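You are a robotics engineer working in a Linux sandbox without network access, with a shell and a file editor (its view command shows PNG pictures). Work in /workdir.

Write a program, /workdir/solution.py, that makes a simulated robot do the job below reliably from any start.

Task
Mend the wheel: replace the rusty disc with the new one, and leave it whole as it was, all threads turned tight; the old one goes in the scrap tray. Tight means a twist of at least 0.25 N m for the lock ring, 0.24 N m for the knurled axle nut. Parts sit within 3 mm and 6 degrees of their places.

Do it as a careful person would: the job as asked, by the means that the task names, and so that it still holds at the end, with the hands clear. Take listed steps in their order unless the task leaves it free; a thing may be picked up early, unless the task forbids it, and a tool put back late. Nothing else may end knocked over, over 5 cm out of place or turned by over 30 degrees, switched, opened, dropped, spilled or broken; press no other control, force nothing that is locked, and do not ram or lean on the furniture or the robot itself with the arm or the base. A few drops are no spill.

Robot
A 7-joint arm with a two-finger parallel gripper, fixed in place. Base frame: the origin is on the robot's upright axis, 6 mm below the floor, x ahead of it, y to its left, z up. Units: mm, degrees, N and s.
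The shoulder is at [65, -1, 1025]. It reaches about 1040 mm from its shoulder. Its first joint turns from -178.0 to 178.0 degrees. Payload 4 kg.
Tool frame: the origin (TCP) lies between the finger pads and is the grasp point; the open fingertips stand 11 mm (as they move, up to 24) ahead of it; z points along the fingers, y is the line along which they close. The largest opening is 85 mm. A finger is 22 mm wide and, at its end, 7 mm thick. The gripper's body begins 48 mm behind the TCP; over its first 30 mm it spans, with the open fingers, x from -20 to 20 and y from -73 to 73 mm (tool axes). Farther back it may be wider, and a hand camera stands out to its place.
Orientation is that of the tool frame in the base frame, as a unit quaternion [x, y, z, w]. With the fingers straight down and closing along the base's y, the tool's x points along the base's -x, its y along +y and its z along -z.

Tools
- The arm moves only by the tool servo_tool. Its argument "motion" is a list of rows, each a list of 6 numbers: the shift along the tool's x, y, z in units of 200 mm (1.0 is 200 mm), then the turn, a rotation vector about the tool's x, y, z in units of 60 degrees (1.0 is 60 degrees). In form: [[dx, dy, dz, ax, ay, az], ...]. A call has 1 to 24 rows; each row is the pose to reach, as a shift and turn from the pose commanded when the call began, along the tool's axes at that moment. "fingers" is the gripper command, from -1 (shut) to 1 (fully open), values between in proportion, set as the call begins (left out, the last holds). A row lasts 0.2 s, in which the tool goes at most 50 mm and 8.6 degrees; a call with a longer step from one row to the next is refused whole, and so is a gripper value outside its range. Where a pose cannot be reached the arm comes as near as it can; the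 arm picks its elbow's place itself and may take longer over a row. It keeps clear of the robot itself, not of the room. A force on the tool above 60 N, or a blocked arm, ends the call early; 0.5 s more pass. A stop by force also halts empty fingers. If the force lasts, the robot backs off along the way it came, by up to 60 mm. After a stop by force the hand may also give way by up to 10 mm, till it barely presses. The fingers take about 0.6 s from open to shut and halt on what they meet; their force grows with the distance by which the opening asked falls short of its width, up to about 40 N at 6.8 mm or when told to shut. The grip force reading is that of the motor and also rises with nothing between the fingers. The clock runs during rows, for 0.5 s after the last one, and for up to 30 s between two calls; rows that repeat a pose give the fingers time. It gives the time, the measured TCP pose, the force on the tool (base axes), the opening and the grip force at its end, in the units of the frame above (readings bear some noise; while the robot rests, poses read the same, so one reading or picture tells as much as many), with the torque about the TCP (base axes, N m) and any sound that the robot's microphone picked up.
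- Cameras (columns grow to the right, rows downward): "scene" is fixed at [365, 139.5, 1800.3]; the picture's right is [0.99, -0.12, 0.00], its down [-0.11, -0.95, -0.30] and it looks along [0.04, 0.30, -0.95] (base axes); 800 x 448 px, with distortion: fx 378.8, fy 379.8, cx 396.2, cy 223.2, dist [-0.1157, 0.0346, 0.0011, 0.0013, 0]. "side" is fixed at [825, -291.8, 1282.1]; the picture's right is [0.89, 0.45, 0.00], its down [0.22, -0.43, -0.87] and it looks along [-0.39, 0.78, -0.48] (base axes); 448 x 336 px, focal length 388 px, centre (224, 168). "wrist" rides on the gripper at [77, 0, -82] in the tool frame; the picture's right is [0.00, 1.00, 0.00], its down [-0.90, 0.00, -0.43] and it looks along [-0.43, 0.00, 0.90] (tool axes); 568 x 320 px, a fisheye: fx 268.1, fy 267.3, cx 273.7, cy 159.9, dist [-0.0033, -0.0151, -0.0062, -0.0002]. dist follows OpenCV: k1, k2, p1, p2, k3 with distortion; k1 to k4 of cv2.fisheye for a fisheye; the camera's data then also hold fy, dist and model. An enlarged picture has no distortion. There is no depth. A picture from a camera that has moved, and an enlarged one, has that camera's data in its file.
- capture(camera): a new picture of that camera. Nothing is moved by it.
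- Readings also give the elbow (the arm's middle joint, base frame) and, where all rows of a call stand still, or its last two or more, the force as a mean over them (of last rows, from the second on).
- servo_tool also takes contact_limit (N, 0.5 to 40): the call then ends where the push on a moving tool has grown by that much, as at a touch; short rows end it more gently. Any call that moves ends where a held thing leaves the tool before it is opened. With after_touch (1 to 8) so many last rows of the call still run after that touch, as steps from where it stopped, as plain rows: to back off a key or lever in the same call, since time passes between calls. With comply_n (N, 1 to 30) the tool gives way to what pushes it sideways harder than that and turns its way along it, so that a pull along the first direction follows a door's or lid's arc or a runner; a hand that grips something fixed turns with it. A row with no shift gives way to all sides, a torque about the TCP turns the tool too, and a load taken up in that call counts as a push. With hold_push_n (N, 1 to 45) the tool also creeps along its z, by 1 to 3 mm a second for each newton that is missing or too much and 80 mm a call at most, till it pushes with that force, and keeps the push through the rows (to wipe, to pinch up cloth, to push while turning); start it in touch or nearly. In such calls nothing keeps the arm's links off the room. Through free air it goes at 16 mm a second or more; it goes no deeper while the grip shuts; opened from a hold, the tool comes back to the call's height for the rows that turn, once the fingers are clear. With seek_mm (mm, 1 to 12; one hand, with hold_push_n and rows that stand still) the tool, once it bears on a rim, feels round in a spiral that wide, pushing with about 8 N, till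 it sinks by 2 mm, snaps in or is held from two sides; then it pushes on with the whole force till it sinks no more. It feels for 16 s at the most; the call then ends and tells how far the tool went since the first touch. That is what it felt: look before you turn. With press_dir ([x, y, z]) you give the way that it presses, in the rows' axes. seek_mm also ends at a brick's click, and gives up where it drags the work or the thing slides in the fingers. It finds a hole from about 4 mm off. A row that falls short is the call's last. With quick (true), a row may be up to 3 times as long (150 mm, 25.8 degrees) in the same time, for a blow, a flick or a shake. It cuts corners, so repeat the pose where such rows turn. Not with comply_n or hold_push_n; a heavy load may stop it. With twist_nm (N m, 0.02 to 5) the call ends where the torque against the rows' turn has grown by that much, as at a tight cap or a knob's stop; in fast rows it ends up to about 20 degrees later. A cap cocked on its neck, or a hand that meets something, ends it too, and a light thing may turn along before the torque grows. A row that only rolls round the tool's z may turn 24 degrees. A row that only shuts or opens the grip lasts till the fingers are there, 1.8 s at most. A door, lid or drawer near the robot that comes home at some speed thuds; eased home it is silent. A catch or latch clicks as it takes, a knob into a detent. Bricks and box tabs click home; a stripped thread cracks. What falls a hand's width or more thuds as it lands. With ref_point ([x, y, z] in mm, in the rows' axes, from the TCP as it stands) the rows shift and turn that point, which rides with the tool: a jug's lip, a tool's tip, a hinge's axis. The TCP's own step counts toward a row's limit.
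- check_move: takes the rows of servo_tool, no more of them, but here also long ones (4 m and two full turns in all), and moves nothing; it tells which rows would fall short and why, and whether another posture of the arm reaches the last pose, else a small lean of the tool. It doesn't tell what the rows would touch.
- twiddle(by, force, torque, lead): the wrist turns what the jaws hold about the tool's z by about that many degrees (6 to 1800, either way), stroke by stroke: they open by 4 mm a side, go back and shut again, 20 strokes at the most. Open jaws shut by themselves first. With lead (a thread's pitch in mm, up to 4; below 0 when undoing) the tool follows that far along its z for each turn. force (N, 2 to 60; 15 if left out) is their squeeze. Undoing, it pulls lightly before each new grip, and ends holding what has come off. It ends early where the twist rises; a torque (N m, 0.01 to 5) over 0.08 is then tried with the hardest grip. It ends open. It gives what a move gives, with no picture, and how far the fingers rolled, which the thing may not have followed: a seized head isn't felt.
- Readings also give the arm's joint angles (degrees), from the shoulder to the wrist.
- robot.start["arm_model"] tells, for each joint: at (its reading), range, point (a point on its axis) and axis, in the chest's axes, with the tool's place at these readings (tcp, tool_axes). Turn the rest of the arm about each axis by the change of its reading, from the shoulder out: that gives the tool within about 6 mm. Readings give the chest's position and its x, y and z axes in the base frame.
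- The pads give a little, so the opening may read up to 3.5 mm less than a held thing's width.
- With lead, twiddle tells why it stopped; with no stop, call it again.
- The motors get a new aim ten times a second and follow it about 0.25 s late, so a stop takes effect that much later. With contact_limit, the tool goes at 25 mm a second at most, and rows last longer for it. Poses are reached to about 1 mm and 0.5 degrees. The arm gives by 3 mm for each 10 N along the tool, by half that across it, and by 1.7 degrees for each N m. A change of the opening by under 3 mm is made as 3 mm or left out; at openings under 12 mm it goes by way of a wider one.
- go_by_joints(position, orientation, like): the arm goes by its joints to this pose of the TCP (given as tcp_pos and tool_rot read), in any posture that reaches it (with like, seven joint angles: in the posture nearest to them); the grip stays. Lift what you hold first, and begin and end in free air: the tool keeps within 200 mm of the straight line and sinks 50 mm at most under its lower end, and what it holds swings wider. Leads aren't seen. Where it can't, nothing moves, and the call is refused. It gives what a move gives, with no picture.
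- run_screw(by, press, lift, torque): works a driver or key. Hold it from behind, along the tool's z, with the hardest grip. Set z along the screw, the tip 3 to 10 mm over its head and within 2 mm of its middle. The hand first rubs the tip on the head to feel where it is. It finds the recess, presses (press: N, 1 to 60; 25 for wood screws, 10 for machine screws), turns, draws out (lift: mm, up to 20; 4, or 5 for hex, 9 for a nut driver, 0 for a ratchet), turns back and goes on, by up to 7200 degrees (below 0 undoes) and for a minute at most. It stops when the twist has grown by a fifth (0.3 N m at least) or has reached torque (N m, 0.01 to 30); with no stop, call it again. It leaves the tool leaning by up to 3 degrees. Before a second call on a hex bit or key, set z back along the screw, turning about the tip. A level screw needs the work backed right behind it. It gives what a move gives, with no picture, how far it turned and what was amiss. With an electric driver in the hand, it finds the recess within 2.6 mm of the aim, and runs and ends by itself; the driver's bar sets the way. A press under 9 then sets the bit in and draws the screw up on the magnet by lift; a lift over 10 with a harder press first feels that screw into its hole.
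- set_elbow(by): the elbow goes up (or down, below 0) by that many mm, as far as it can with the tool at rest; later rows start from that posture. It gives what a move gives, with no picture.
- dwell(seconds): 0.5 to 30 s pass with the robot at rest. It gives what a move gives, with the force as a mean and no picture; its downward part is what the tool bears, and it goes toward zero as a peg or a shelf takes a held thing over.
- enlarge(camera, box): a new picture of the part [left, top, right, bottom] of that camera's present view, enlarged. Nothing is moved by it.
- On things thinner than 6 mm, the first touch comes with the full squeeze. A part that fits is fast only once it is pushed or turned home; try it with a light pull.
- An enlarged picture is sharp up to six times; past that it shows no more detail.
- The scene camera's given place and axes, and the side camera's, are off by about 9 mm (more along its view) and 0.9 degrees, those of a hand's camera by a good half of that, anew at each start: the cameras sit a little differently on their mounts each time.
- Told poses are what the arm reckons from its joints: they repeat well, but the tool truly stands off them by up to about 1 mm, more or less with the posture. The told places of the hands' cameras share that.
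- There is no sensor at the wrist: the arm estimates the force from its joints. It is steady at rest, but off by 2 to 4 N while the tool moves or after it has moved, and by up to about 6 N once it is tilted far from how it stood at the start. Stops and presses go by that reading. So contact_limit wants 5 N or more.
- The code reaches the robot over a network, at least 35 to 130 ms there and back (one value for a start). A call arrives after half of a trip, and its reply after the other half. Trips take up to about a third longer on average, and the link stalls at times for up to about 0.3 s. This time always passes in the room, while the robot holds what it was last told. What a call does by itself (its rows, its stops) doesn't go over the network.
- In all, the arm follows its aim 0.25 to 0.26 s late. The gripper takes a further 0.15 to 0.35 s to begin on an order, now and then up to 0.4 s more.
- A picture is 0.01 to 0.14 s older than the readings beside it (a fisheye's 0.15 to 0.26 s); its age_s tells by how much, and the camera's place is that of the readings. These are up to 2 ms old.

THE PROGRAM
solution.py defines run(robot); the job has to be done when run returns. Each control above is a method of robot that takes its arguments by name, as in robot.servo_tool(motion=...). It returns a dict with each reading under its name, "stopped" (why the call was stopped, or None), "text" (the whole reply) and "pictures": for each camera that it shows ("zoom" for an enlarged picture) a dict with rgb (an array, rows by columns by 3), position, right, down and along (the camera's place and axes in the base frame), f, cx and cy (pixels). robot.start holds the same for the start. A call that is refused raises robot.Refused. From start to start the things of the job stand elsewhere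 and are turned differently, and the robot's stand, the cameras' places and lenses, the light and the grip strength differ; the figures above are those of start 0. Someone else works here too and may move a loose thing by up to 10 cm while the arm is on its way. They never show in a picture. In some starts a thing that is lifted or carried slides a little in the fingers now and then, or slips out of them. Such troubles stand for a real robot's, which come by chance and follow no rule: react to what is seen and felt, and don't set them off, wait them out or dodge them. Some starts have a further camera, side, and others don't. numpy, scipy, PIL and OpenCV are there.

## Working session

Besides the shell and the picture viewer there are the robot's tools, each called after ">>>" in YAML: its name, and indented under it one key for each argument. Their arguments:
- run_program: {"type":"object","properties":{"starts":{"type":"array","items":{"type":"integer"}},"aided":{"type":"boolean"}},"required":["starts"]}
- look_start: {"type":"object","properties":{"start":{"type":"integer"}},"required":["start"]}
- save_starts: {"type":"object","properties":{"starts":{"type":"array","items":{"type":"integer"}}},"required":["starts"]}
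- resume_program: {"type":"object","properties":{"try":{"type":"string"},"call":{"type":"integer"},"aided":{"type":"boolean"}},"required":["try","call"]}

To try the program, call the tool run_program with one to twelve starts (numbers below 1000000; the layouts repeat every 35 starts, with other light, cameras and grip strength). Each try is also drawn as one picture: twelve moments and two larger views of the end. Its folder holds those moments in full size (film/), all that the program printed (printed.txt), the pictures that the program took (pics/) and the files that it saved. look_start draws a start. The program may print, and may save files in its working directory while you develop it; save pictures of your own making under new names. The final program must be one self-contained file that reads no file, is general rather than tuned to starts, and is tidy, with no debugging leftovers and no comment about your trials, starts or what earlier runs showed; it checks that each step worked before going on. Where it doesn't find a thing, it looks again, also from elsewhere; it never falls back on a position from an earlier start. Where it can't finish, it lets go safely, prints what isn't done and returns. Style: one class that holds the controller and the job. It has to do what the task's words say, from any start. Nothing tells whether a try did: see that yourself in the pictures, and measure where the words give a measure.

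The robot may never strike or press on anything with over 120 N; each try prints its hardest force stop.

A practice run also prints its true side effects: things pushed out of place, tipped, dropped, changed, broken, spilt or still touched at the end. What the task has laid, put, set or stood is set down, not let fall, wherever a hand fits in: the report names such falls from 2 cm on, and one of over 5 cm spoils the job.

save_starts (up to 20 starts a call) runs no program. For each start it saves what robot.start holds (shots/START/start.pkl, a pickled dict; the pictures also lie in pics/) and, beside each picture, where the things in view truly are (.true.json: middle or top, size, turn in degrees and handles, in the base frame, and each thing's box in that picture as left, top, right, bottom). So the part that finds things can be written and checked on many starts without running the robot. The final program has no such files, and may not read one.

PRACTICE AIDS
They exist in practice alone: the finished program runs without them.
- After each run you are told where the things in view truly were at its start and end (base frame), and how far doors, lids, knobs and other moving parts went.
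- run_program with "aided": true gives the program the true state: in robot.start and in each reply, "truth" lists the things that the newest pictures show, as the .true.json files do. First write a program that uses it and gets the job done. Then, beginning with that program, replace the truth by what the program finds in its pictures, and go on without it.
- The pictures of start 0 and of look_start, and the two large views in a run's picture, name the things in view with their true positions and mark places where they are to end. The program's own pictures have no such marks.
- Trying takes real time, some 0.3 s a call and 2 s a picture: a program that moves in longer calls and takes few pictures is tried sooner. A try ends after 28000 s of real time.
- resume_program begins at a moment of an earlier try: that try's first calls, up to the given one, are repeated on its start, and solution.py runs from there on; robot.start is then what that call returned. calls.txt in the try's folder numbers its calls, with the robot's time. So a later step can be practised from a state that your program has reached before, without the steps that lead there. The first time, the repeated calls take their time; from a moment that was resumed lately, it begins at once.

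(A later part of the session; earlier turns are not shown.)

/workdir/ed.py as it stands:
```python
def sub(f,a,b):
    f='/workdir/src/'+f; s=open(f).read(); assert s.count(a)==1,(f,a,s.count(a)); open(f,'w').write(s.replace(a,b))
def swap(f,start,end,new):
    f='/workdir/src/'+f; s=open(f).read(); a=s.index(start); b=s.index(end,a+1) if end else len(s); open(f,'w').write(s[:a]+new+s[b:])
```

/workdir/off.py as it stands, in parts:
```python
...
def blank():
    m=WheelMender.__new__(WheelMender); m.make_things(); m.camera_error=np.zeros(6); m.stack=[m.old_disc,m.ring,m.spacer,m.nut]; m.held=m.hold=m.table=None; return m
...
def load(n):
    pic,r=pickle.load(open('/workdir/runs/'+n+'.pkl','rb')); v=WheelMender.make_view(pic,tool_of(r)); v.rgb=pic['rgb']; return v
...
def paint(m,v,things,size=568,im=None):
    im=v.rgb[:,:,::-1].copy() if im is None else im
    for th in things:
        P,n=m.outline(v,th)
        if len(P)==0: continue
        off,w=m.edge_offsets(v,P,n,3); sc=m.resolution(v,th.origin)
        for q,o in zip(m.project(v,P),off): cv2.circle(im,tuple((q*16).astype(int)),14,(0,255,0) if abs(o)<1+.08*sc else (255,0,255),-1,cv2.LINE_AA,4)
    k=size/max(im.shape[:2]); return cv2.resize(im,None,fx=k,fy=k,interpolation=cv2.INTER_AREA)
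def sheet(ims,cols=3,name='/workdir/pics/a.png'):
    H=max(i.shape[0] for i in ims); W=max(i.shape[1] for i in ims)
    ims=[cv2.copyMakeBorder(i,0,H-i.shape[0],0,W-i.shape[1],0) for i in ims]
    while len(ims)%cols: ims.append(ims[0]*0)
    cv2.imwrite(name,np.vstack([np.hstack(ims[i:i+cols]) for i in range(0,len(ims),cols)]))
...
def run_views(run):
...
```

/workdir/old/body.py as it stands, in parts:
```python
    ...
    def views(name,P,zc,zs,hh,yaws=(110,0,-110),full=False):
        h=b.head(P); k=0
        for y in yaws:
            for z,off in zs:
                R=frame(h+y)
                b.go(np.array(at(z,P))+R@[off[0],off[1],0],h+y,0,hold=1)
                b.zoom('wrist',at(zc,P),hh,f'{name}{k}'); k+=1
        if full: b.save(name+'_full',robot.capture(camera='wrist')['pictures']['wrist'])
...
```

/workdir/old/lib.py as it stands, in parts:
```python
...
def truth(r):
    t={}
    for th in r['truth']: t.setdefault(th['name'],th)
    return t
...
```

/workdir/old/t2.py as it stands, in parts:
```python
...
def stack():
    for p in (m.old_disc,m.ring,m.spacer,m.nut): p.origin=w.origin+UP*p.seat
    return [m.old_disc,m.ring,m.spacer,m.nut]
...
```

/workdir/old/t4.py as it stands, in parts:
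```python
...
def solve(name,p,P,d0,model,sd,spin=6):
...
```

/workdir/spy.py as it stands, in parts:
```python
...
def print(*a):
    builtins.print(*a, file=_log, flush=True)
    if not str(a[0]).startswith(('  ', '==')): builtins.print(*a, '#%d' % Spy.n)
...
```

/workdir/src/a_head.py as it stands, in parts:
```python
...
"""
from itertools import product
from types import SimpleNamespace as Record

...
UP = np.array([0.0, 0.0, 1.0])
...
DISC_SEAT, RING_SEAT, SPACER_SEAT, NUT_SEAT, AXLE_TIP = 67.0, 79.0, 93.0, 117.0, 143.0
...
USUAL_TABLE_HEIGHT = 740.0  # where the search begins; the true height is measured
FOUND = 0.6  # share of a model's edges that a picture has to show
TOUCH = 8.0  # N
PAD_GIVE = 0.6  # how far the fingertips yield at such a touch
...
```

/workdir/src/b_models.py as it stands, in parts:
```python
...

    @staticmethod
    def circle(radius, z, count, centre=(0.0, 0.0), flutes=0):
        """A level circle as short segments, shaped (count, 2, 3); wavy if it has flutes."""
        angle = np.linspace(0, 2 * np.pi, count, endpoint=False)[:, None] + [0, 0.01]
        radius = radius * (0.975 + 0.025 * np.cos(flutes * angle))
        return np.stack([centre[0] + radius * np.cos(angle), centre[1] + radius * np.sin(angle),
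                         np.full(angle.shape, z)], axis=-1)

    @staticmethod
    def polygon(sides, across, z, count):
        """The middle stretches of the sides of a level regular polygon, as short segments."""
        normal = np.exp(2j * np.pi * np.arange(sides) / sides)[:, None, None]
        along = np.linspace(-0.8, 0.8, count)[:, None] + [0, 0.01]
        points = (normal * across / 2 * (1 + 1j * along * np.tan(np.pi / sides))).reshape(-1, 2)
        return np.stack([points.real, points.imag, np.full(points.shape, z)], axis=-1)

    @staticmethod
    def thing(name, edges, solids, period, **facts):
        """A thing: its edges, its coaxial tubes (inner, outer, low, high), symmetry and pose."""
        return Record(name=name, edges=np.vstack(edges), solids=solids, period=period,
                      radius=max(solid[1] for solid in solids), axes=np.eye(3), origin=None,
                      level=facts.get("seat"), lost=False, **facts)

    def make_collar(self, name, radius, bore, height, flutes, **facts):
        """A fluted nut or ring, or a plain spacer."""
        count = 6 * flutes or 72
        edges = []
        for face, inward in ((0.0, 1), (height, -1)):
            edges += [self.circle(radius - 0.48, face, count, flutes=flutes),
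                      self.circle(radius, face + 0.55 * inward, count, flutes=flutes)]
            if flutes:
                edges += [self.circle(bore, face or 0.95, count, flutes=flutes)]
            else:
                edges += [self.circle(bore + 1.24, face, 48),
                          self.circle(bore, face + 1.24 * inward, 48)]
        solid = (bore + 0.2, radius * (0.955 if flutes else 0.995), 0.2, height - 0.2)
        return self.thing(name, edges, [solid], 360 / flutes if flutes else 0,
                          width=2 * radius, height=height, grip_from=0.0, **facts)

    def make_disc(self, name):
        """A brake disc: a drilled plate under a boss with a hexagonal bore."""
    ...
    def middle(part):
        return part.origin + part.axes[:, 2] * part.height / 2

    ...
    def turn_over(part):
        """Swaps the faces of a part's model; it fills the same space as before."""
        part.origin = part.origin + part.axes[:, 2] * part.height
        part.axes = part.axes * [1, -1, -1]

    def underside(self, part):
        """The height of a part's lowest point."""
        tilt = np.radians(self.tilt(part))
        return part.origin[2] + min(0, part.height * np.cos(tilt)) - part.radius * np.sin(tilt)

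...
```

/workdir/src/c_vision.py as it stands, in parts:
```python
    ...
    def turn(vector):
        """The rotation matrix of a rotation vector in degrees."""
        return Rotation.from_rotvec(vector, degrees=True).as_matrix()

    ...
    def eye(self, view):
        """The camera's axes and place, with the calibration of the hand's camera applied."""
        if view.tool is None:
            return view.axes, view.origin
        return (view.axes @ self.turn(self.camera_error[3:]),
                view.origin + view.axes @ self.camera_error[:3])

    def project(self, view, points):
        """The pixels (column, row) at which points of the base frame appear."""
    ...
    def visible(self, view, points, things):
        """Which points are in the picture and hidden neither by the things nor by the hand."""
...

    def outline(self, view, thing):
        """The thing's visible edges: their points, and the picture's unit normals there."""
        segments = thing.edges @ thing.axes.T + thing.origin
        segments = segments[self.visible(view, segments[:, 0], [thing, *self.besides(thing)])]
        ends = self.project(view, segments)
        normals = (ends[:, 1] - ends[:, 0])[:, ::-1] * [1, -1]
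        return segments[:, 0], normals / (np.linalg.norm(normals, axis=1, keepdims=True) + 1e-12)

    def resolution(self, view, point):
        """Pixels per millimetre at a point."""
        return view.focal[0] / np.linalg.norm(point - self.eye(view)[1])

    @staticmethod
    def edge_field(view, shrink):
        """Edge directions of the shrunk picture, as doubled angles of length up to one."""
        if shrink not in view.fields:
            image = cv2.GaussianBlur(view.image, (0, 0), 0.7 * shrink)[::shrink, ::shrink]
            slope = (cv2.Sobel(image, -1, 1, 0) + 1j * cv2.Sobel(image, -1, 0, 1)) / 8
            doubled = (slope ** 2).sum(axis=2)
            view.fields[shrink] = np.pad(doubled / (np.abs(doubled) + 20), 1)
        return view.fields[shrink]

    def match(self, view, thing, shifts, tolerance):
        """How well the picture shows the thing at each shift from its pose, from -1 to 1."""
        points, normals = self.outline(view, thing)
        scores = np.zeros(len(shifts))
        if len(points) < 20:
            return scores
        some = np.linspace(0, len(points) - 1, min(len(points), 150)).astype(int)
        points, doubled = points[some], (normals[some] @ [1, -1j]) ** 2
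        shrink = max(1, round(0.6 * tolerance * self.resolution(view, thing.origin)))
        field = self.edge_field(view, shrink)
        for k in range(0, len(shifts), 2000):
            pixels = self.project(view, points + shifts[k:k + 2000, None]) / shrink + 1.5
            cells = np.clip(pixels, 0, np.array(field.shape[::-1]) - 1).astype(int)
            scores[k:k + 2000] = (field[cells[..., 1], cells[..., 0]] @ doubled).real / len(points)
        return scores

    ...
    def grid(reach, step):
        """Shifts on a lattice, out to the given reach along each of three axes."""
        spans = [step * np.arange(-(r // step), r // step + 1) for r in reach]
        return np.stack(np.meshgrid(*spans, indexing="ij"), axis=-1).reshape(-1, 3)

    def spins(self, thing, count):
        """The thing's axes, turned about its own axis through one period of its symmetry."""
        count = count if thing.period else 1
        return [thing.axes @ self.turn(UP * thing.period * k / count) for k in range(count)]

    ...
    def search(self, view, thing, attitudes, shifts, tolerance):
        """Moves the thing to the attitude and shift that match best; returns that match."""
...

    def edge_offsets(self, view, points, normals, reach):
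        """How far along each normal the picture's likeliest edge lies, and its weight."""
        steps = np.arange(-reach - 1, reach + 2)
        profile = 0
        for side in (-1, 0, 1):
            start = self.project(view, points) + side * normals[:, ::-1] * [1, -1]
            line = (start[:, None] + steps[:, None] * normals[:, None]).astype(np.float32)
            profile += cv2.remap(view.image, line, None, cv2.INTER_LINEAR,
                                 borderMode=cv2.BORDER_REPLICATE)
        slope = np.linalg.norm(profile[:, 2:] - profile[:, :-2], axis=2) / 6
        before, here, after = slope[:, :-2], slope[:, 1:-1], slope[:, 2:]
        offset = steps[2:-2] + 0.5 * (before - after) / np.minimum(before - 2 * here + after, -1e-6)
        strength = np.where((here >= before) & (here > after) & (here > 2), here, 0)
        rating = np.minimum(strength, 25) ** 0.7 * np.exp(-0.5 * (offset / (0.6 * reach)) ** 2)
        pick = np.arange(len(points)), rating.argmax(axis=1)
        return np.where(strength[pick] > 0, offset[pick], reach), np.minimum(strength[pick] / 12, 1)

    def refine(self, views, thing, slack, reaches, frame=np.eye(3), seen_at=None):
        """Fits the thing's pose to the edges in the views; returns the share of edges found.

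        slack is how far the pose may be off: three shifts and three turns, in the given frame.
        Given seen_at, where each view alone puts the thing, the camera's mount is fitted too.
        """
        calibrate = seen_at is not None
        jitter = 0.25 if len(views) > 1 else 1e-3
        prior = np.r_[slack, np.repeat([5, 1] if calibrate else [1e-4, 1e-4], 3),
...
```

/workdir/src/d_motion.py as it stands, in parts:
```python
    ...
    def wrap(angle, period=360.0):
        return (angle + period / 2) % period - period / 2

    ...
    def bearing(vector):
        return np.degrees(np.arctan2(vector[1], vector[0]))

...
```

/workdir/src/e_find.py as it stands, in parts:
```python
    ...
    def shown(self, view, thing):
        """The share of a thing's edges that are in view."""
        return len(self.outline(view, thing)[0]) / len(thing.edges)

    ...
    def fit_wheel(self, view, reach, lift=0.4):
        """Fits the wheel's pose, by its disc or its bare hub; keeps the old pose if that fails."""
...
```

View /workdir/pics/a.png

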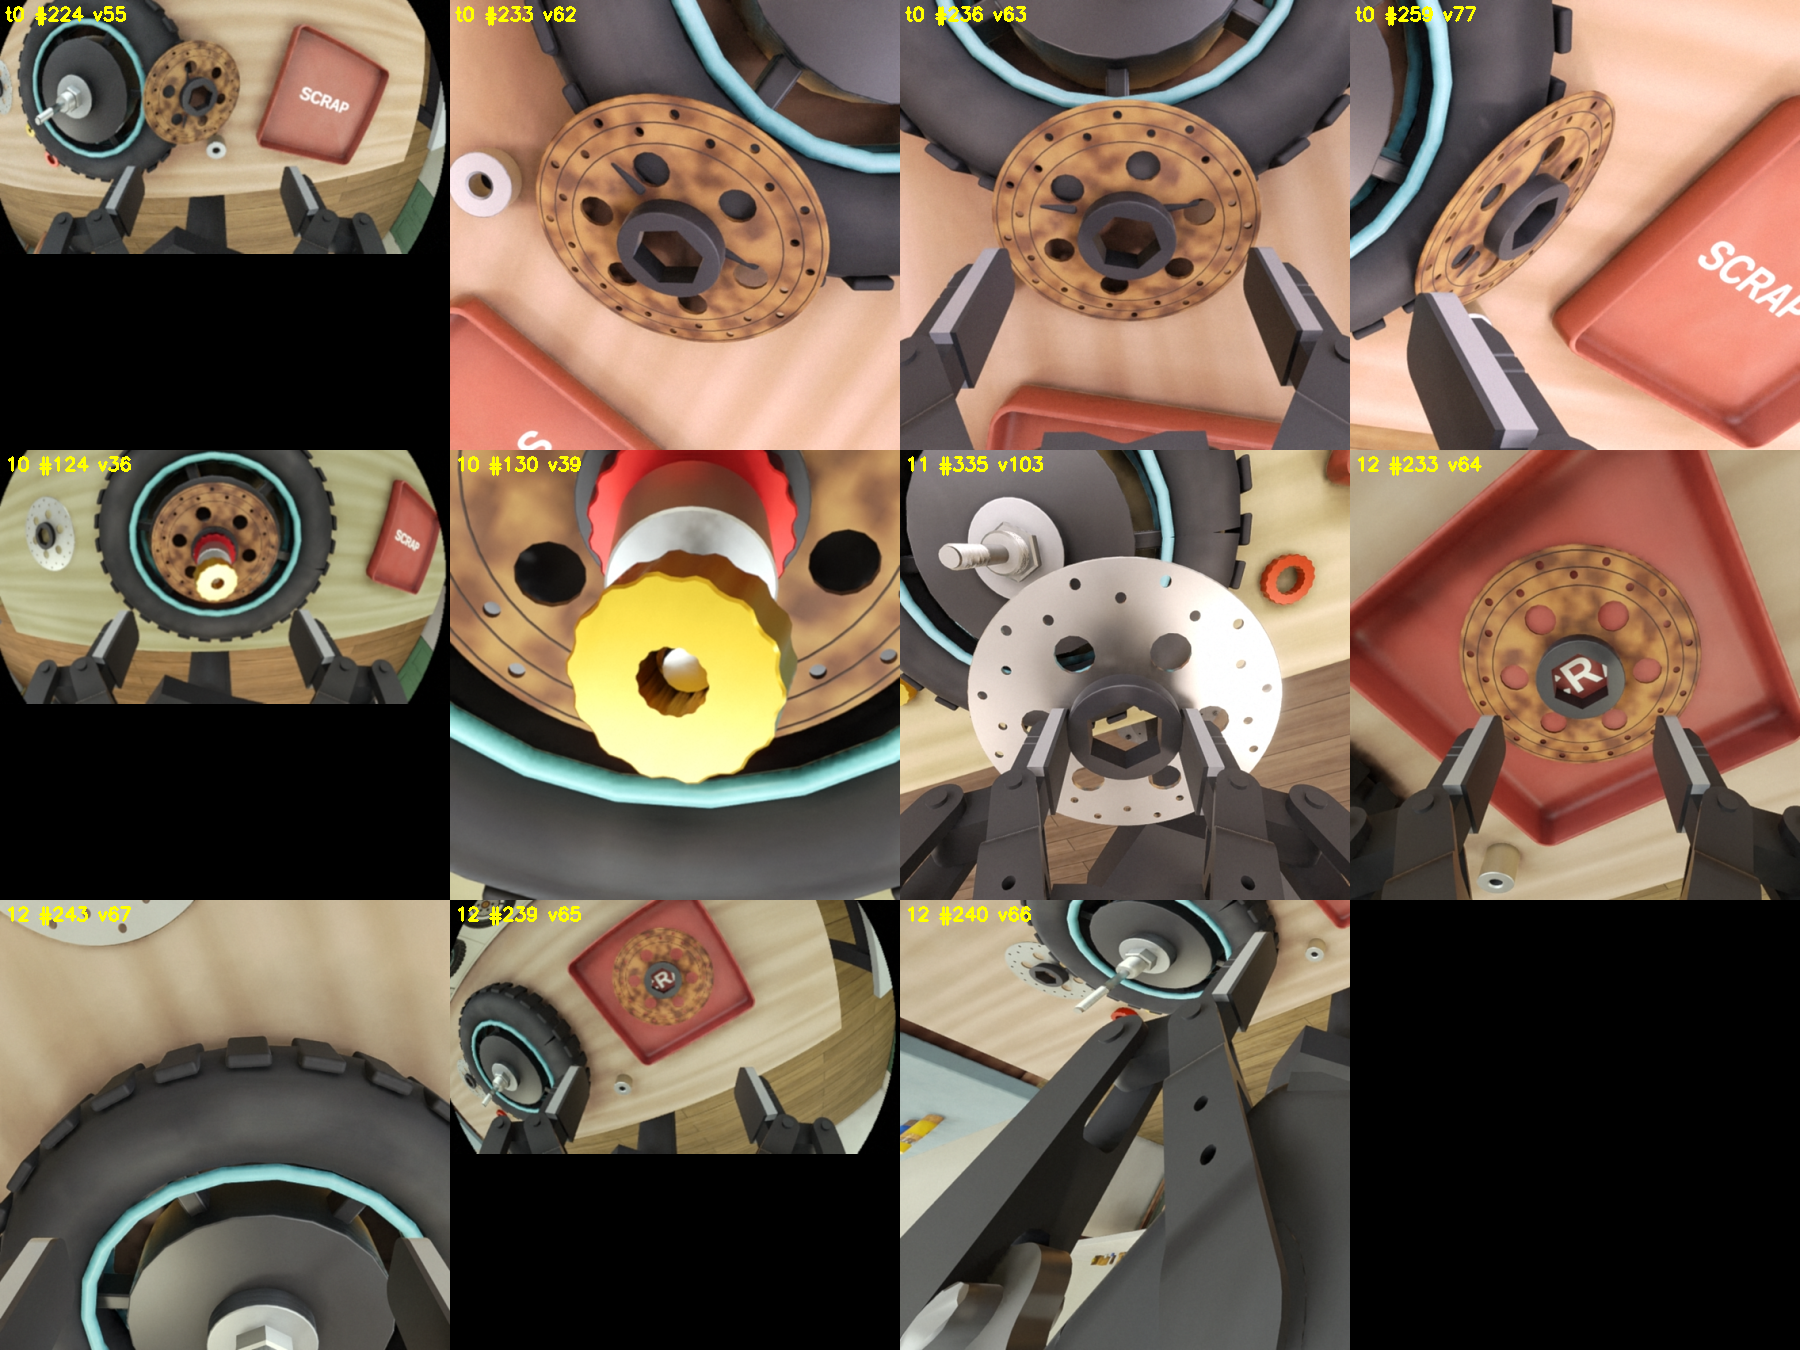

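```bash
cd /workdir && cp -r src src_v18 && cat > t12.py <<'E'
# radial profile of the rusty disc: where are the grooves?
from off import *
g=run_views('018_start4'); m=blank()
m.camera_error=np.array([-0.3,1.32,0.67,-0.13,0.73,-0.06])
for k in (12,21):
    v=g(k); m.wheel.origin=np.array([495.76,352.16,747.42]); m.wheel.axes=m.turn(UP*144.97); print(m.fit_wheel(v,20,1))
    r=np.arange(44,74,0.2); a=np.linspace(0,2*np.pi,720)
    P=m.wheel.origin+np.stack([r[:,None]*np.cos(a),r[:,None]*np.sin(a),69+0*r[:,None]*a],-1)@m.wheel.axes.T
    px=m.project(v,P).astype(np.float32); im=cv2.remap(v.rgb,px,None,cv2.INTER_LINEAR)
    pr=np.median(im.sum(2),1); print([(round(x,1),int(p)) for x,p in zip(r,pr)][::2])
cv2.imwrite('pics/a.png',cv2.resize(im[:,:,::-1],None,fx=2,fy=3))
print(v.rgb.shape, v.truth['lock ring'])
E
python3 t12.py
```

```text
True
[(np.float64(44.0), 356), (np.float64(44.4), 356), (np.float64(44.8), 360), (np.float64(45.2), 361), (np.float64(45.6), 364), (np.float64(46.0), 367), (np.float64(46.4), 373), (np.float64(46.8), 377), (np.float64(47.2), 384), (np.float64(47.6), 399), (np.float64(48.0), 401), (np.float64(48.4), 401), (np.float64(48.8), 401), (np.float64(49.2), 402), (np.float64(49.6), 401), (np.float64(50.0), 403), (np.float64(50.4), 406), (np.float64(50.8), 230), (np.float64(51.2), 218), (np.float64(51.6), 387), (np.float64(52.0), 402), (np.float64(52.4), 397), (np.float64(52.8), 394), (np.float64(53.2), 391), (np.float64(53.6), 389), (np.float64(54.0), 382), (np.float64(54.4), 377), (np.float64(54.8), 375), (np.float64(55.2), 372), (np.float64(55.6), 369), (np.float64(56.0), 365), (np.float64(56.4), 364), (np.float64(56.8), 364), (np.float64(57.2), 364), (np.float64(57.6), 368), (np.float64(58.0), 373), (np.float64(58.4), 378), (np.float64(58.8), 382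), (np.float64(59.2), 387), (np.float64(59.6), 236), (np.float64(60.0), 220), (np.float64(60.4), 356), (np.float64(60.8), 392), (np.float64(61.2), 386), (np.float64(61.6), 380), (np.float64(62.0), 380), (np.float64(62.4), 378), (np.float64(62.8), 376), (np.float64(63.2), 376), (np.float64(63.6), 377), (np.float64(64.0), 379), (np.float64(64.4), 379), (np.float64(64.8), 379), (np.float64(65.2), 379), (np.float64(65.6), 379), (np.float64(66.0), 384), (np.float64(66.4), 386), (np.float64(66.8), 403), (np.float64(67.2), 279), (np.float64(67.6), 210), (np.float64(68.0), 326), (np.float64(68.4), 386), (np.float64(68.8), 387), (np.float64(69.2), 386), (np.float64(69.6), 370), (np.float64(70.0), 294), (np.float64(70.4), 183), (np.float64(70.8), 186), (np.float64(71.2), 178), (np.float64(71.6), 174), (np.float64(72.0), 162), (np.float64(72.4), 155), (np.float64(72.8), 150), (np.float64(73.2), 139), (np.float64(73.6), 105)]
True
[(np.float64(44.0), 342), (np.float64(44.4), 344), (np.float64(44.8), 348), (np.float64(45.2), 351), (np.float64(45.6), 356), (np.float64(46.0), 359), (np.float64(46.4), 364), (np.float64(46.8), 368), (np.float64(47.2), 374), (np.float64(47.6), 384), (np.float64(48.0), 390), (np.float64(48.4), 391), (np.float64(48.8), 391), (np.float64(49.2), 393), (np.float64(49.6), 395), (np.float64(50.0), 396), (np.float64(50.4), 389), (np.float64(50.8), 229), (np.float64(51.2), 225), (np.float64(51.6), 383), (np.float64(52.0), 397), (np.float64(52.4), 391), (np.float64(52.8), 388), (np.float64(53.2), 387), (np.float64(53.6), 385), (np.float64(54.0), 381), (np.float64(54.4), 380), (np.float64(54.8), 379), (np.float64(55.2), 375), (np.float64(55.6), 375), (np.float64(56.0), 373), (np.float64(56.4), 371), (np.float64(56.8), 369), (np.float64(57.2), 370), (np.float64(57.6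), 371), (np.float64(58.0), 373), (np.float64(58.4), 377), (np.float64(58.8), 381), (np.float64(59.2), 381), (np.float64(59.6), 229), (np.float64(60.0), 227), (np.float64(60.4), 367), (np.float64(60.8), 386), (np.float64(61.2), 383), (np.float64(61.6), 378), (np.float64(62.0), 377), (np.float64(62.4), 375), (np.float64(62.8), 374), (np.float64(63.2), 374), (np.float64(63.6), 375), (np.float64(64.0), 376), (np.float64(64.4), 377), (np.float64(64.8), 377), (np.float64(65.2), 377), (np.float64(65.6), 378), (np.float64(66.0), 381), (np.float64(66.4), 382), (np.float64(66.8), 396), (np.float64(67.2), 271), (np.float64(67.6), 212), (np.float64(68.0), 337), (np.float64(68.4), 385), (np.float64(68.8), 386), (np.float64(69.2), 390), (np.float64(69.6), 373), (np.float64(70.0), 263), (np.float64(70.4), 126), (np.float64(70.8), 145), (np.float64(71.2), 136), (np.float64(71.6), 87), (np.float64(72.0), 74), (np.float64(72.4), 62), (np.float64(72.8), 58), (np.float64(73.2), 53), (np.float64(73.6), 47)]
(568, 568, 3) {'name': 'lock ring', 'centre': [495.0, 353.0, 828.0], 'size': [41.0, 41.0, 12.0], 'yaw': 47.0, 'tilt': 0, 'foot_top_z': [822.0, 834.0]}
```

View /workdir/pics/a.png

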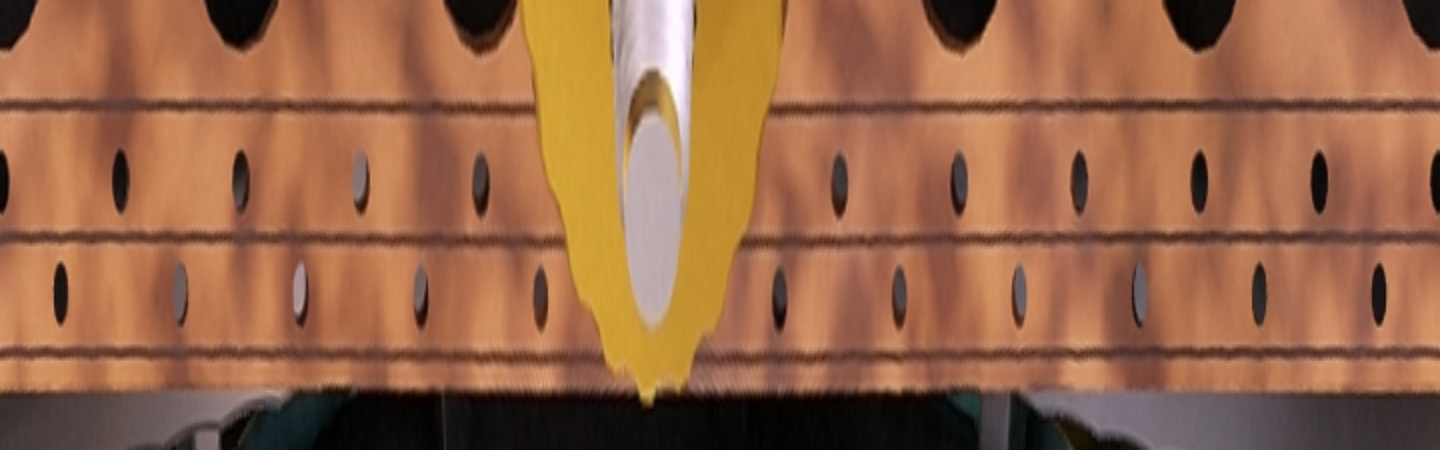

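```bash
cd /workdir && cat > ds.py <<'E'
# labelled samples: (run, view, part name, state of all things)
from off import *
NAMES={'rear scooter wheel':'wheel','new disc':'new_disc','rusty disc':'old_disc','axle spacer':'spacer','lock ring':'ring','knurled axle nut':'nut','scrap tray':'tray'}
def set_truth(m,T):
    for n,t in T.items():
        if n in NAMES and 'centre' in t:
            th=getattr(m,NAMES[n]); th.axes=m.turn(UP*t['yaw']); th.origin=np.array(t['centre'])-UP*th.height/2; th.true_tilt=t['tilt']
def samples(run):
    g=run_views(run); ce=pickle.load(open(f'runs/{run}/state.pkl','rb'))[0]
    if not ce.any(): return
    L=pickle.load(open(f'/workdir/runs/{run}/views.pkl','rb')); T={}
    for k,(cam,p,r,tr) in enumerate(L):
        T.update({t['name']:t for t in tr or [] if 'centre' in t})
        if cam!='zoom': continue
        yield run,k,ce,dict(T),g
if __name__=='__main__':
    out=[]
    for run in sys.argv[2:]:
        for run,k,ce,T,g in samples(run):
            m=blank(); m.camera_error=ce; set_truth(m,T); v=g(k)
            for n in ('nut','spacer','ring','old_disc','new_disc'):
                th=getattr(m,n)
                if th.origin is None: continue
                c=m.project(v,m.middle(th)); size=th.radius*m.resolution(v,m.middle(th))
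                if np.linalg.norm(c-284)>120 or not 75<size<330 or m.shown(v,th)<0.25: continue
                if th.true_tilt>2:
                    out.append((run,k,ce,T,n,None,None,None)); continue
                o=th.origin.copy(); best=None
                for axes in (m.spins(th,3) if th.radius<60 else [th.axes]):
                    th.axes,th.origin=axes,o
                    m.search(v,th,[axes],m.grid((2,2,2),0.5),0.7)
                    f=m.refine([v],th,[2,2,2,1,1,3],(1,0.6,0.4,0.3,0.2)); q=m.match(v,th,np.zeros((1,3)),0.1)[0]
                    if best is None or q>best[0]: best=q,f,th.axes,th.origin
                th.axes,th.origin=best[2:]
                out.append((run,k,ce,T,n,best[2],best[3],(best[0],best[1],best[3]-o)))
    pickle.dump(out,open(sys.argv[1],'wb'))
    for n in ('nut','spacer','ring','old_disc','new_disc'):
        a=np.array([s[7][:2] for s in out if s[4]==n and s[7]]); print(n,len(a),'match',np.percentile(a[:,0],[0,2,10,50,100]),'found',np.percentile(a[:,1],[0,2,10,50,100]))
E
time python3 ds.py ds18.pkl 018_start0 018_start3 018_start8 018_start10 018_start11 018_start12 018_start13
```

```text
nut 92 match [0.79 0.82 0.83 0.86 0.91] found [0.82 0.86 0.87 0.89 0.93]
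spacer 43 match [0.62 0.67 0.71 0.81 0.88] found [0.52 0.52 0.63 0.87 0.94]
ring 74 match [0.76 0.77 0.79 0.83 0.9 ] found [0.52 0.78 0.81 0.88 0.92]
old_disc 206 match [0.74 0.81 0.87 0.9  0.96] found [0.88 0.9  0.93 0.96 0.99]
new_disc 91 match [0.82 0.83 0.86 0.93 0.98] found [0.9  0.91 0.92 0.95 0.99]
real	0m33.846s
user	1m3.859s
sys	0m1.963s
```

```bash
cd /workdir && cat > t13.py <<'E'
from ds import *
rng=np.random.default_rng(0)
D=[s for s in pickle.load(open('ds18.pkl','rb')) if s[7]]
G={}
def measures(m,v,th):
    P,n=m.outline(v,th); sc=m.resolution(v,th.origin)
    if len(P)<20: return [0]*5
    off,w=m.edge_offsets(v,P,n,3); ok=np.abs(off)<1+.08*sc
    F=m.edge_field(v,1); px=(m.project(v,P)+1.5).astype(int); f=F[px[:,1],px[:,0]]; ag=(f*(n@[1,-1j])**2).real
    return [ok.mean(),ag.mean(),(ok*ag).mean(),(ok&(ag>0.4)).mean(),(ok*np.maximum(ag,0)).mean()]
R={}
for run,k,ce,T,n,ax,o,_ in D[::2]:
    g=G.setdefault(run,run_views(run)); v=g(k); m=blank(); m.camera_error=ce; set_truth(m,T); th=getattr(m,n)
    th.axes,th.origin=ax,o; t=measures(m,v,th); R.setdefault((n,'true'),[]).append(t)
    for i in range(8):
        th.axes=m.turn(rng.normal(size=3)*[3,3,0])@ax@m.turn(UP*rng.uniform(0,60)); th.origin=o+rng.normal(size=3)*rng.choice([1,2,4])
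        m.refine([v],th,[5]*6,(2,1.5,1,0.6,0.4,0.3))
        spin=abs(m.wrap(m.bearing((ax.T@th.axes)[:,0]),th.period)) if th.period else 0
        tilt=np.degrees(np.arccos(min(1,ax[:,2]@th.axes[:,2])))
        if np.linalg.norm(th.origin-o)>2.5 or spin>4 or tilt>4:
            f=measures(m,v,th); R.setdefault((n,'false'),[]).append(f); R.setdefault((n,'ratio'),[]).append(np.array(f)/t)
for key in sorted(R):
    a=np.array(R[key]); print(key,len(a))
    for p in ([0,5,50] if key[1]=='true' else [50,95,100]): print('    ',p,np.percentile(a,p,axis=0))
E
time python3 t13.py
```

```text
('new_disc', 'false') 214
     50 [0.38 0.32 0.29 0.34 0.3 ]
     95 [0.49 0.43 0.38 0.42 0.39]
     100 [0.7  0.65 0.65 0.67 0.65]
('new_disc', 'ratio') 214
     50 [0.4  0.34 0.34 0.36 0.36]
     95 [0.53 0.47 0.44 0.45 0.44]
     100 [0.77 0.67 0.7  0.71 0.7 ]
('new_disc', 'true') 33
     0 [0.91 0.83 0.79 0.87 0.79]
     5 [0.91 0.84 0.8  0.88 0.81]
     50 [0.95 0.93 0.89 0.94 0.89]
('nut', 'false') 177
     50 [0.34 0.17 0.13 0.17 0.16]
     95 [0.56 0.45 0.34 0.4  0.36]
     100 [0.65 0.61 0.47 0.54 0.49]
('nut', 'ratio') 177
     50 [0.39 0.2  0.17 0.2  0.19]
     95 [0.64 0.51 0.42 0.46 0.44]
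     100 [0.72 0.68 0.58 0.63 0.59]
('nut', 'true') 45
     0 [0.85 0.78 0.74 0.81 0.75]
     5 [0.86 0.81 0.75 0.82 0.76]
     50 [0.88 0.86 0.8  0.86 0.8 ]
('old_disc', 'false') 825
     50 [0.43 0.27 0.22 0.26 0.24]
     95 [0.55 0.42 0.36 0.41 0.38]
     100 [0.8  0.67 0.65 0.71 0.66]
('old_disc', 'ratio') 825
     50 [0.44 0.3  0.25 0.28 0.27]
     95 [0.58 0.46 0.41 0.44 0.43]
     100 [0.82 0.73 0.73 0.74 0.74]
('old_disc', 'true') 114
     0 [0.88 0.78 0.7  0.83 0.72]
     5 [0.92 0.87 0.83 0.89 0.85]
     50 [0.96 0.9  0.87 0.93 0.88]
('ring', 'false') 158
     50 [0.35 0.18 0.13 0.17 0.15]
     95 [0.49 0.42 0.29 0.34 0.3 ]
     100 [0.58 0.82 0.53 0.57 0.53]
('ring', 'ratio') 158
     50 [0.4  0.22 0.18 0.2  0.19]
     95 [0.6  0.52 0.41 0.44 0.42]
     100 [1.12 1.09 1.18 1.14 1.18]
('ring', 'true') 41
     0 [0.52 0.75 0.45 0.5  0.45]
     5 [0.79 0.79 0.7  0.76 0.7 ]
     50 [0.88 0.82 0.76 0.84 0.77]
('spacer', 'false') 66
     50 [0.32 0.19 0.14 0.17 0.15]
     95 [0.57 0.62 0.44 0.49 0.45]
     100 [0.68 0.74 0.58 0.67 0.58]
('spacer', 'ratio') 66
     50 [0.38 0.23 0.19 0.22 0.21]
     95 [0.91 0.88 0.84 0.85 0.84]
     100 [1.31 1.14 1.37 1.37 1.36]
('spacer', 'true') 20
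     0 [0.52 0.65 0.42 0.49 0.43]
     5 [0.62 0.7  0.53 0.57 0.53]
     50 [0.85 0.81 0.72 0.78 0.73]
real	0m38.587s
user	0m37.763s
sys	0m0.939s
```

```bash
cd /workdir && cat > e1.py <<'E'
from ed import *
sub('a_head.py','''FOUND = 0.6  # share of a model's edges that a picture has to show
''','''FOUND, SURE = 0.6, 0.8  # shares of a model's edges that a picture has to show
''')
sub('a_head.py','from itertools import product\n','from copy import copy\nfrom itertools import product\n')
swap('b_models.py','    @staticmethod\n    def thing(','    @staticmethod\n    def middle(','''    @staticmethod
    def thing(name, edges, sketch, solids, period, flank=0.0, **facts):
        """A thing with its pose. Its sketch looks the same however it is spun, its solids are
        coaxial tubes (inner, outer, low, high), and flank is the radius of its silhouette."""
        return Record(name=name, edges=np.vstack(edges), sketch=np.vstack(sketch), solids=solids,
                      period=period, flank=flank, radius=max(solid[1] for solid in solids),
                      axes=np.eye(3), origin=None, level=facts.get("seat"), lost=False, **facts)

    def make_collar(self, name, radius, bore, height, flutes, **facts):
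        """A fluted nut or ring, or a plain spacer."""
        count = 6 * flutes or 72
        edges, sketch = [], []
        for face, inward in ((0.0, 1), (height, -1)):
            sketch += [self.circle(0.98 * radius, face, 48), self.circle(bore, face, 24)]
            edges += [self.circle(radius - 0.48, face, count, flutes=flutes),
                      self.circle(radius, face + 0.55 * inward, count, flutes=flutes)]
            if flutes:
                edges += [self.circle(bore, face or 0.95, count, flutes=flutes)]
            else:
                edges += [self.circle(bore + 1.24, face, 48),
                          self.circle(bore, face + 1.24 * inward, 48)]
        solid = (bore + 0.2, radius * (0.955 if flutes else 0.995), 0.2, height - 0.2)
        return self.thing(name, edges, sketch, [solid], 360 / flutes if flutes else 0,
                          0.995 * radius, width=2 * radius, height=height, grip_from=0.0, **facts)

    def make_disc(self, name, *wear):
        """A brake disc: a drilled plate under a boss with a hexagonal bore."""
        rounds = [self.circle(70, 2, 90), self.circle(25, 12, 60)]
        edges = [*rounds, self.polygon(6, 31, 12, 6)]
        for k in range(24):
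            way = np.array([np.cos(k * np.pi / 12), np.sin(k * np.pi / 12)])
            edges.append(self.circle(1.9, 2, 5, way * (63.6 if k % 2 else 56.05)))
            if k % 4 == 0:
                edges.append(self.circle(8, 2, 20, way * 39))
        sketch = [*rounds, *wear, self.circle(25, 2, 60), self.circle(16.3, 12, 20)]
        return self.thing(name, edges, sketch, [(16.5, 70, 0, 2), (16.5, 25, 0, 12)], 60,
                          width=50.0, height=12.0, grip_from=2.0, seat=DISC_SEAT, pitch=0, thread=0)

    def make_things(self):
        self.nut = self.make_collar("axle nut", 16.0, 5.3, 13.0, 14,
                                    seat=NUT_SEAT, pitch=1.5, thread=8.5)
        self.spacer = self.make_collar("spacer", 15.0, 5.41, 24.0, 0,
                                       seat=SPACER_SEAT, pitch=0, thread=0)
        self.ring = self.make_collar("lock ring", 21.0, 12.35, 12.0, 18,
                                     seat=RING_SEAT, pitch=1.0, thread=3.0)
        self.grooves = np.vstack([self.circle(radius, 2, 30) for radius in (51, 59.8, 67.5)])
        self.old_disc = self.make_disc("rusty disc", self.grooves)
        self.new_disc = self.make_disc("new disc")
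        brim = [self.polygon(4, 184.5, 28, 30)]
        self.tray = self.thing("scrap tray", brim, brim, [(95, 125, 0, 27)], 90, height=28.0)
        rounds = [self.circle(30.7, 66.2, 72), self.circle(11.8, 91.6, 48),
                  self.circle(10.4, SPACER_SEAT, 48)]
        self.hub = Record(level=0.0, sketch=np.vstack(rounds), edges=np.vstack([
            *rounds, self.polygon(6, 30, DISC_SEAT, 8), self.polygon(6, 30, 76.6, 8),
            self.polygon(6, 27, 78.3, 8)]))
        self.wheel = self.thing(
            "wheel", [self.circle(4.0, AXLE_TIP, 48)],
            [self.circle(92.5, 60, 60), self.circle(100, 60, 60), self.circle(156, 35, 60)],
            [(101, 150, 10, 58), (0, 75, 0, 57), (0, 30, 0, 66), (0, 14, 0, 77),
             (0, 11.8, 0, 92), (0, 5, 0, AXLE_TIP - 1)], 60, height=AXLE_TIP)
        self.things = [self.wheel, self.tray, self.old_disc, self.new_disc,
                       self.ring, self.spacer, self.nut]

    def assembly(self):
        """A model of the wheel with all that is on it; its disc or its bare hub shows its spin."""
        whole, centre = copy(self.wheel), self.stack[0] if self.stack else self.hub
        raised = UP * DISC_SEAT * bool(self.stack)
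        whole.edges = np.vstack([whole.edges, centre.edges + raised])
        whole.sketch = np.vstack([whole.sketch[:120], centre.sketch + raised])
        whole.solids = whole.solids + [(inner, outer, low + part.level, high + part.level)
                                       for part in self.stack
                                       for inner, outer, low, high in part.solids]
        return whole

    def besides(self, thing=None):
        """The other things whose places are known; what is on the axle goes with the wheel."""
        own = [thing.name] if thing else []
        if own == [self.wheel.name]:
            own += [part.name for part in self.stack]
        return [other for other in self.things
                if other.name not in own and other.origin is not None and not other.lost]

''')
swap('b_models.py','    @staticmethod\n    def turn_over(','    def underside(','')
sub('b_models.py','level=0.0, sketch','sketch')
swap('c_vision.py','    def outline(','    def resolution(','''    def outline(self, view, thing):
        """The thing's visible edges: their points, and the picture's unit normals there."""
        segments = thing.edges
        x, y, _ = (self.eye(view)[1] - thing.origin) @ thing.axes
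        if 0 < thing.flank < np.hypot(x, y) / 2:
            angle = np.arctan2(y, x) + np.arccos(thing.flank / np.hypot(x, y)) * np.array([-1, 1])
            feet = thing.flank * np.c_[np.cos(angle), np.sin(angle), 0 * angle]
            rungs = (np.arange(1, thing.height)[:, None] + [0, 0.01])[..., None] * UP
            segments = np.vstack([segments, feet[0] + rungs, feet[1] + rungs])
        segments = segments @ thing.axes.T + thing.origin
        segments = segments[self.visible(view, segments[:, 0], [thing, *self.besides(thing)])]
        ends = self.project(view, segments)
        normals = (ends[:, 1] - ends[:, 0])[:, ::-1] * [1, -1]
        return segments[:, 0], normals / (np.linalg.norm(normals, axis=1, keepdims=True) + 1e-12)

    def shown(self, view, thing):
        """The share of a thing's edges that are in view."""
        return len(self.outline(view, thing)[0]) / len(thing.edges)

''')
swap('c_vision.py','    def match(','    def edge_offsets(','''    def agreement(self, view, points, normals, shrink=1):
        """How well the picture's edges run across the normals at the points, from -1 to 1."""
        field = self.edge_field(view, shrink)
        pixels = self.project(view, points) / shrink + 1.5
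        cells = np.clip(pixels, 0, np.array(field.shape[::-1]) - 1).astype(int)
        return (field[cells[..., 1], cells[..., 0]] * (normals @ [1, -1j]) ** 2).real

    @staticmethod
    def grid(reach, step):
        """Shifts on a lattice, out to the given reach along each of three axes."""
        spans = [step * np.arange(-(r // step), r // step + 1) for r in reach]
        return np.stack(np.meshgrid(*spans, indexing="ij"), axis=-1).reshape(-1, 3)

    def spins(self, thing, count):
        """The thing's axes, turned about its own axis through one period of its symmetry."""
        count = count if thing.period else 1
        return [thing.axes @ self.turn(UP * thing.period * k / count) for k in range(count)]

    def tumbles(self, limit, count=70):
        """Axes that tilt every way, evenly spread from upright to the limit."""
        k = np.arange(count if limit else 1)
        tilt = np.degrees(np.arccos(1 - k / (count - 1) * (1 - np.cos(np.radians(limit)))))
        return self.turn(np.c_[np.cos(2.4 * k), np.sin(2.4 * k), 0 * k] * tilt[:, None])

    def search(self, view, thing, edges, attitudes, middles, reach, step):
        """Guesses at a thing's pose, the best first: for each attitude and middle, a copy of it
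        with these edges, shifted within reach to where it matches the picture best."""
        guesses, shifts = [], self.grid((reach, reach, 0), step)
        for axes, middle in product(attitudes, middles):
            guess = copy(thing)
            guess.edges, guess.axes = edges, axes
            guess.origin = middle - axes[:, 2] * thing.height / 2
            points, normals = self.outline(view, guess)
            if len(points) > 0.15 * len(edges):
                some = np.linspace(0, len(points) - 1, 120 if reach else len(points)).astype(int)
                shrink = max(1, round(0.6 * step * self.resolution(view, middle)))
                match = self.agreement(view, points[some] + shifts[:, None], normals[some], shrink)
                match = match.mean(axis=1) * np.sqrt(len(points) / len(edges))
                guess.score, guess.origin = match.max(), guess.origin + shifts[match.argmax()]
                guesses.append(guess)
        return sorted(guesses, key=lambda guess: -guess.score)

''')
swap('c_vision.py','    def refine(',None,'''    def refine(self, views, thing, reaches, sway, seen_at=None):
        """Draws the thing's pose onto the edges in the views, and scores the share of them found.

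        sway is how far its tilt may be off. Given seen_at, where each view alone puts the thing,
        the camera's mount is fitted too.
        """
        calibrate = seen_at is not None
        prior = np.r_[10, 10, 10, sway, sway, 5, np.repeat([5, 1] if calibrate else [1e-4, 1e-4], 3),
                      np.full(3 * len(views), 0.25 if calibrate else 1e-3)] ** -2.0
        total = np.zeros(len(prior))
        if calibrate:
            total[12:] = (seen_at - thing.origin).ravel()
        for reach in reaches:
            rows, found = [], []
            for k, view in enumerate(views):
                own = slice(12 + 3 * k, 15 + 3 * k)
                points, normals = self.outline(view, thing)
                if len(points) < 0.15 * len(thing.edges):
                    continue
                points = points + total[own]
                scale = self.resolution(view, thing.origin)
                span = max(3, int(reach * scale) + 2)
                offsets, weights = self.edge_offsets(view, points, normals, span)
                moved = self.project(view, points[:, None] + 0.1 * np.eye(3))
                pull = np.einsum("nij,nj->ni", moved - self.project(view, points)[:, None],
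                                 normals) / 0.1
                jacobian = np.zeros((len(points), len(prior)))
                jacobian[:, 0:3], jacobian[:, own] = pull, pull
                jacobian[:, 3:6] = np.radians(np.cross(points - thing.origin, pull))
                jacobian[:, 6:9] = -pull @ view.axes
                jacobian[:, 9:12] = -np.radians(np.cross(points - view.origin, pull)) @ view.axes
                rows.append((jacobian, offsets, weights, np.full(len(points), max(0.5, span / 6))))
                found.append((np.abs(offsets) < 1 + 0.08 * scale)
                             & (self.agreement(view, points, normals) > 0.4))
            if not rows:
                thing.score = 0.0
                return
            jacobian, offsets, weights, spread = (np.concatenate(part) for part in zip(*rows))
            step = np.zeros(len(prior))
            for softness in (3, 3, 1, 1, 1, 1):
                misfit = (jacobian @ step - offsets) / (softness * spread)
                weighted = jacobian.T * (weights / (1 + misfit ** 2))
                step = np.linalg.solve(weighted @ jacobian + np.diag(prior),
                                       weighted @ offsets - prior * total)
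            total += step
            thing.origin, thing.axes = thing.origin + step[0:3], self.turn(step[3:6]) @ thing.axes
            thing.score = np.concatenate(found).mean()
            if calibrate:
                self.camera_error = self.camera_error + step[6:12]

    def sketches(self, view, thing, middle, reach, lift, attitudes):
        """Rough guesses at a thing that lies within reach of a middle, and within lift in depth."""
        ray = middle - self.eye(view)[1]
        middles = middle + np.outer([0, -0.7, 0.7], ray * lift / np.linalg.norm(ray))
        return self.search(view, thing, thing.sketch, attitudes, middles, reach,
                           2 if thing.radius < 60 else 3)

    def fit(self, view, thing, reach, lift=2.0, tilt=0, least=FOUND):
        """Finds a thing near its pose: level, or tilted up to a limit. Returns whether it did."""
        sway, fine = 5 if tilt else 1e-3, (1.2, 0.8, 0.5, 0.3, 0.2)
        best = copy(thing)
        if not tilt:
            best.axes = self.turn(UP * self.bearing(thing.axes[:, 0]))
        self.refine([view], best, fine, sway)
        guesses = [] if best.score > SURE else self.sketches(
            view, thing, self.middle(thing), reach, lift, self.tumbles(tilt))
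        for guess in guesses[:8]:
            self.refine([view], guess, (3, 2, 2, 1, 1), sway)
            for spun in self.search(view, guess, thing.edges, self.spins(guess, 24),
                                    [self.middle(guess)], 0, 1)[:1]:
                self.refine([view], spun, fine, sway)
                best = max(best, spun, key=lambda guess: guess.score)
            if best.score > SURE:
                break
        print("== fit", thing.name, round(best.score, 2), self.middle(best), round(self.tilt(best), 1), len(guesses))
        if best.score > least:
            thing.axes, thing.origin, thing.score = best.axes, best.origin, best.score
        return best.score > least
''')
E
python3 e1.py && cat > t14.py <<'E'
from ds import *
import builtins,off
off.print=lambda *a:None
rng=np.random.default_rng(0)
D=[s for s in pickle.load(open('ds18.pkl','rb')) if s[7]]
G={};R={};bad=[]
mode=sys.argv[1]
for run,k,ce,T,n,ax,o,_ in D[::int(sys.argv[2])]:
    if run not in G: G[run]=run_views(run)
    v=G[run](k); m=blank(); m.camera_error=ce; set_truth(m,T); th=getattr(m,n); true=th.origin.copy()
    ray=o-v.origin; ray/=np.linalg.norm(ray)
    th.axes=ax@m.turn(UP*rng.uniform(0,60)); th.origin=o+rng.uniform(-1,1,3)*[8,8,0]+ray*rng.uniform(-1,1)*(2 if mode=='level' else 14)
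    t=time.time()
    ok=m.fit(v,th,10) if mode=='level' else m.fit(v,th,10,14,90 if th.radius<60 else 50)
    e=np.linalg.norm(m.middle(th)-o-UP*th.height/2); R.setdefault(n,[]).append((ok,getattr(th,'score',0),e,m.tilt(th),time.time()-t))
    if not ok or e>1.5 or th.score<0.7: print(run,k,n,ok,round(getattr(th,'score',0),2),th.origin-o,th.origin-true,round(m.tilt(th),1)); bad.append(paint(m,v,[th],360))
for n,a in R.items():
    a=np.array(a); print(n,len(a),'ok',a[:,0].mean(),'score',np.percentile(a[:,1],[0,5,50]),'err',np.percentile(a[:,2],[50,95,100]),'tilt',np.percentile(a[:,3],[50,95,100]),'t',a[:,4].mean())
if bad: sheet(bad[:20],5)
E
export OMP_NUM_THREADS=1 OPENBLAS_NUM_THREADS=1; time python3 t14.py level 1
```

```text
018_start0 43 spacer True 0.65 [-0.5   0.59 -0.64] [1.09 0.19 0.33] 0.0
018_start3 29 new_disc True 0.88 [ 0.39 -1.32  0.93] [-1.43  0.03  1.83] 0.0
018_start8 28 spacer True 0.7 [-0.08 -0.2   0.61] [-0.27 -0.83  1.06] 0.0
018_start10 37 spacer True 0.75 [0.24 0.13 1.59] [ 0.99 -0.04  1.98] 0.0
018_start10 41 spacer True 0.75 [0.29 0.16 1.86] [1.4  0.04 1.85] 0.0
018_start10 41 ring True 0.7 [-0.22 -0.3  -0.85] [ 1.14 -0.11  0.85] 0.0
018_start10 45 ring False 0 [5.96 7.24 0.5 ] [6.97 7.47 2.72] 0.7
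018_start10 49 spacer True 0.74 [0.5  0.24 2.77] [1.42 0.14 1.72] 0.0
018_start10 49 ring True 0.7 [-0.16 -0.25 -0.71] [ 1.18 -0.    0.83] 0.0
018_start10 67 ring False 0 [2.93 8.14 1.3 ] [3.25 8.32 3.84] 2.2
018_start11 27 new_disc True 0.95 [ 0.85 -1.09  0.9 ] [ 0.57 -0.12  1.31] 0.0
018_start12 29 new_disc True 0.94 [ 1.   -1.07  1.16] [0.95 1.19 1.95] 0.0
018_start12 52 spacer True 0.69 [-0.   -0.06 -0.03] [ 0.05 -0.34 -0.29] 0.0
018_start13 23 spacer True 0.68 [ 0.03  0.01 -0.27] [-0.82  0.28  0.88] 0.0
018_start13 36 ring False 0 [-0.04  7.6   0.47] [-0.71  8.45  1.42] 0.4
old_disc 206 ok 1.0 score [0.81 0.89 0.93] err [0.07 0.19 0.67] tilt [0. 0. 0.] t 0.08187686818317302
nut 92 ok 1.0 score [0.77 0.81 0.85] err [0.06 0.17 0.29] tilt [0. 0. 0.] t 0.09593466831290204
spacer 43 ok 1.0 score [0.65 0.69 0.79] err [0.18 1.58 2.82] tilt [0. 0. 0.] t 0.08328853651534679
ring 74 ok 0.9594594594594594 score [0.   0.7  0.85] err [0.07 0.97 9.34] tilt [0.   0.   2.15] t 0.11906228838740168
new_disc 91 ok 1.0 score [0.83 0.87 0.94] err [0.08 0.69 1.87] tilt [0. 0. 0.] t 0.07891555146856623
real	0m52.352s
user	0m50.650s
sys	0m1.692s
```

```bash
cd /workdir && cp pics/a.png pics/b.png; export OMP_NUM_THREADS=1 OPENBLAS_NUM_THREADS=1; time python3 t14.py free 2
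```

```text
018_start0 30 old_disc False 0 [-4.85  4.19  4.15] [-3.47  3.67  4.26] 0.3
018_start3 35 old_disc False 0 [ 3.73 -3.84 11.67] [ 2.89 -3.01 11.94] 0.2
018_start10 14 old_disc False 0 [ 5.31 -3.79  3.16] [ 6.1  -4.22  3.34] 0.2
018_start10 37 spacer True 0.75 [0.24 0.16 1.49] [ 0.99 -0.02  1.88] 0.2
018_start10 41 ring False 0 [-7.76  3.5   0.03] [-6.4   3.69  1.72] 0.8
018_start10 49 ring False 0 [9.72 8.8  9.95] [11.06  9.05 11.49] 0.7
018_start10 67 ring False 0 [  0.31   0.66 -13.01] [  0.64   0.84 -10.48] 2.2
018_start11 37 old_disc False 0 [-1.26 -7.29  8.98] [-1.26 -6.39  8.19] 0.3
018_start13 23 spacer True 0.64 [ 0.01  0.   -0.  ] [-0.84  0.27  1.15] 0.2
018_start13 48 old_disc True 0.63 [-0.15 -0.32 -3.28] [-0.68 -0.22 -3.03] 4.4
old_disc 114 ok 0.9649122807017544 score [0.   0.8  0.93] err [ 0.03  0.23 12.83] tilt [0.22 0.4  4.36] t 0.36235501473410087
nut 45 ok 1.0 score [0.79 0.81 0.85] err [0.07 0.15 0.19] tilt [0.15 0.27 0.61] t 0.4327561908298069
spacer 20 ok 1.0 score [0.64 0.7  0.83] err [0.22 1.27 1.51] tilt [0.26 0.97 2.4 ] t 0.373543918132782
ring 41 ok 0.926829268292683 score [0.   0.   0.85] err [ 0.08  8.48 16.43] tilt [0.15 0.69 2.15] t 0.4336769115634081
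new_disc 33 ok 1.0 score [0.88 0.88 0.94] err [0.05 0.4  1.28] tilt [0.45 0.6  0.61] t 0.30117544260892
real	1m39.823s
user	1m38.921s
sys	0m0.864s
```

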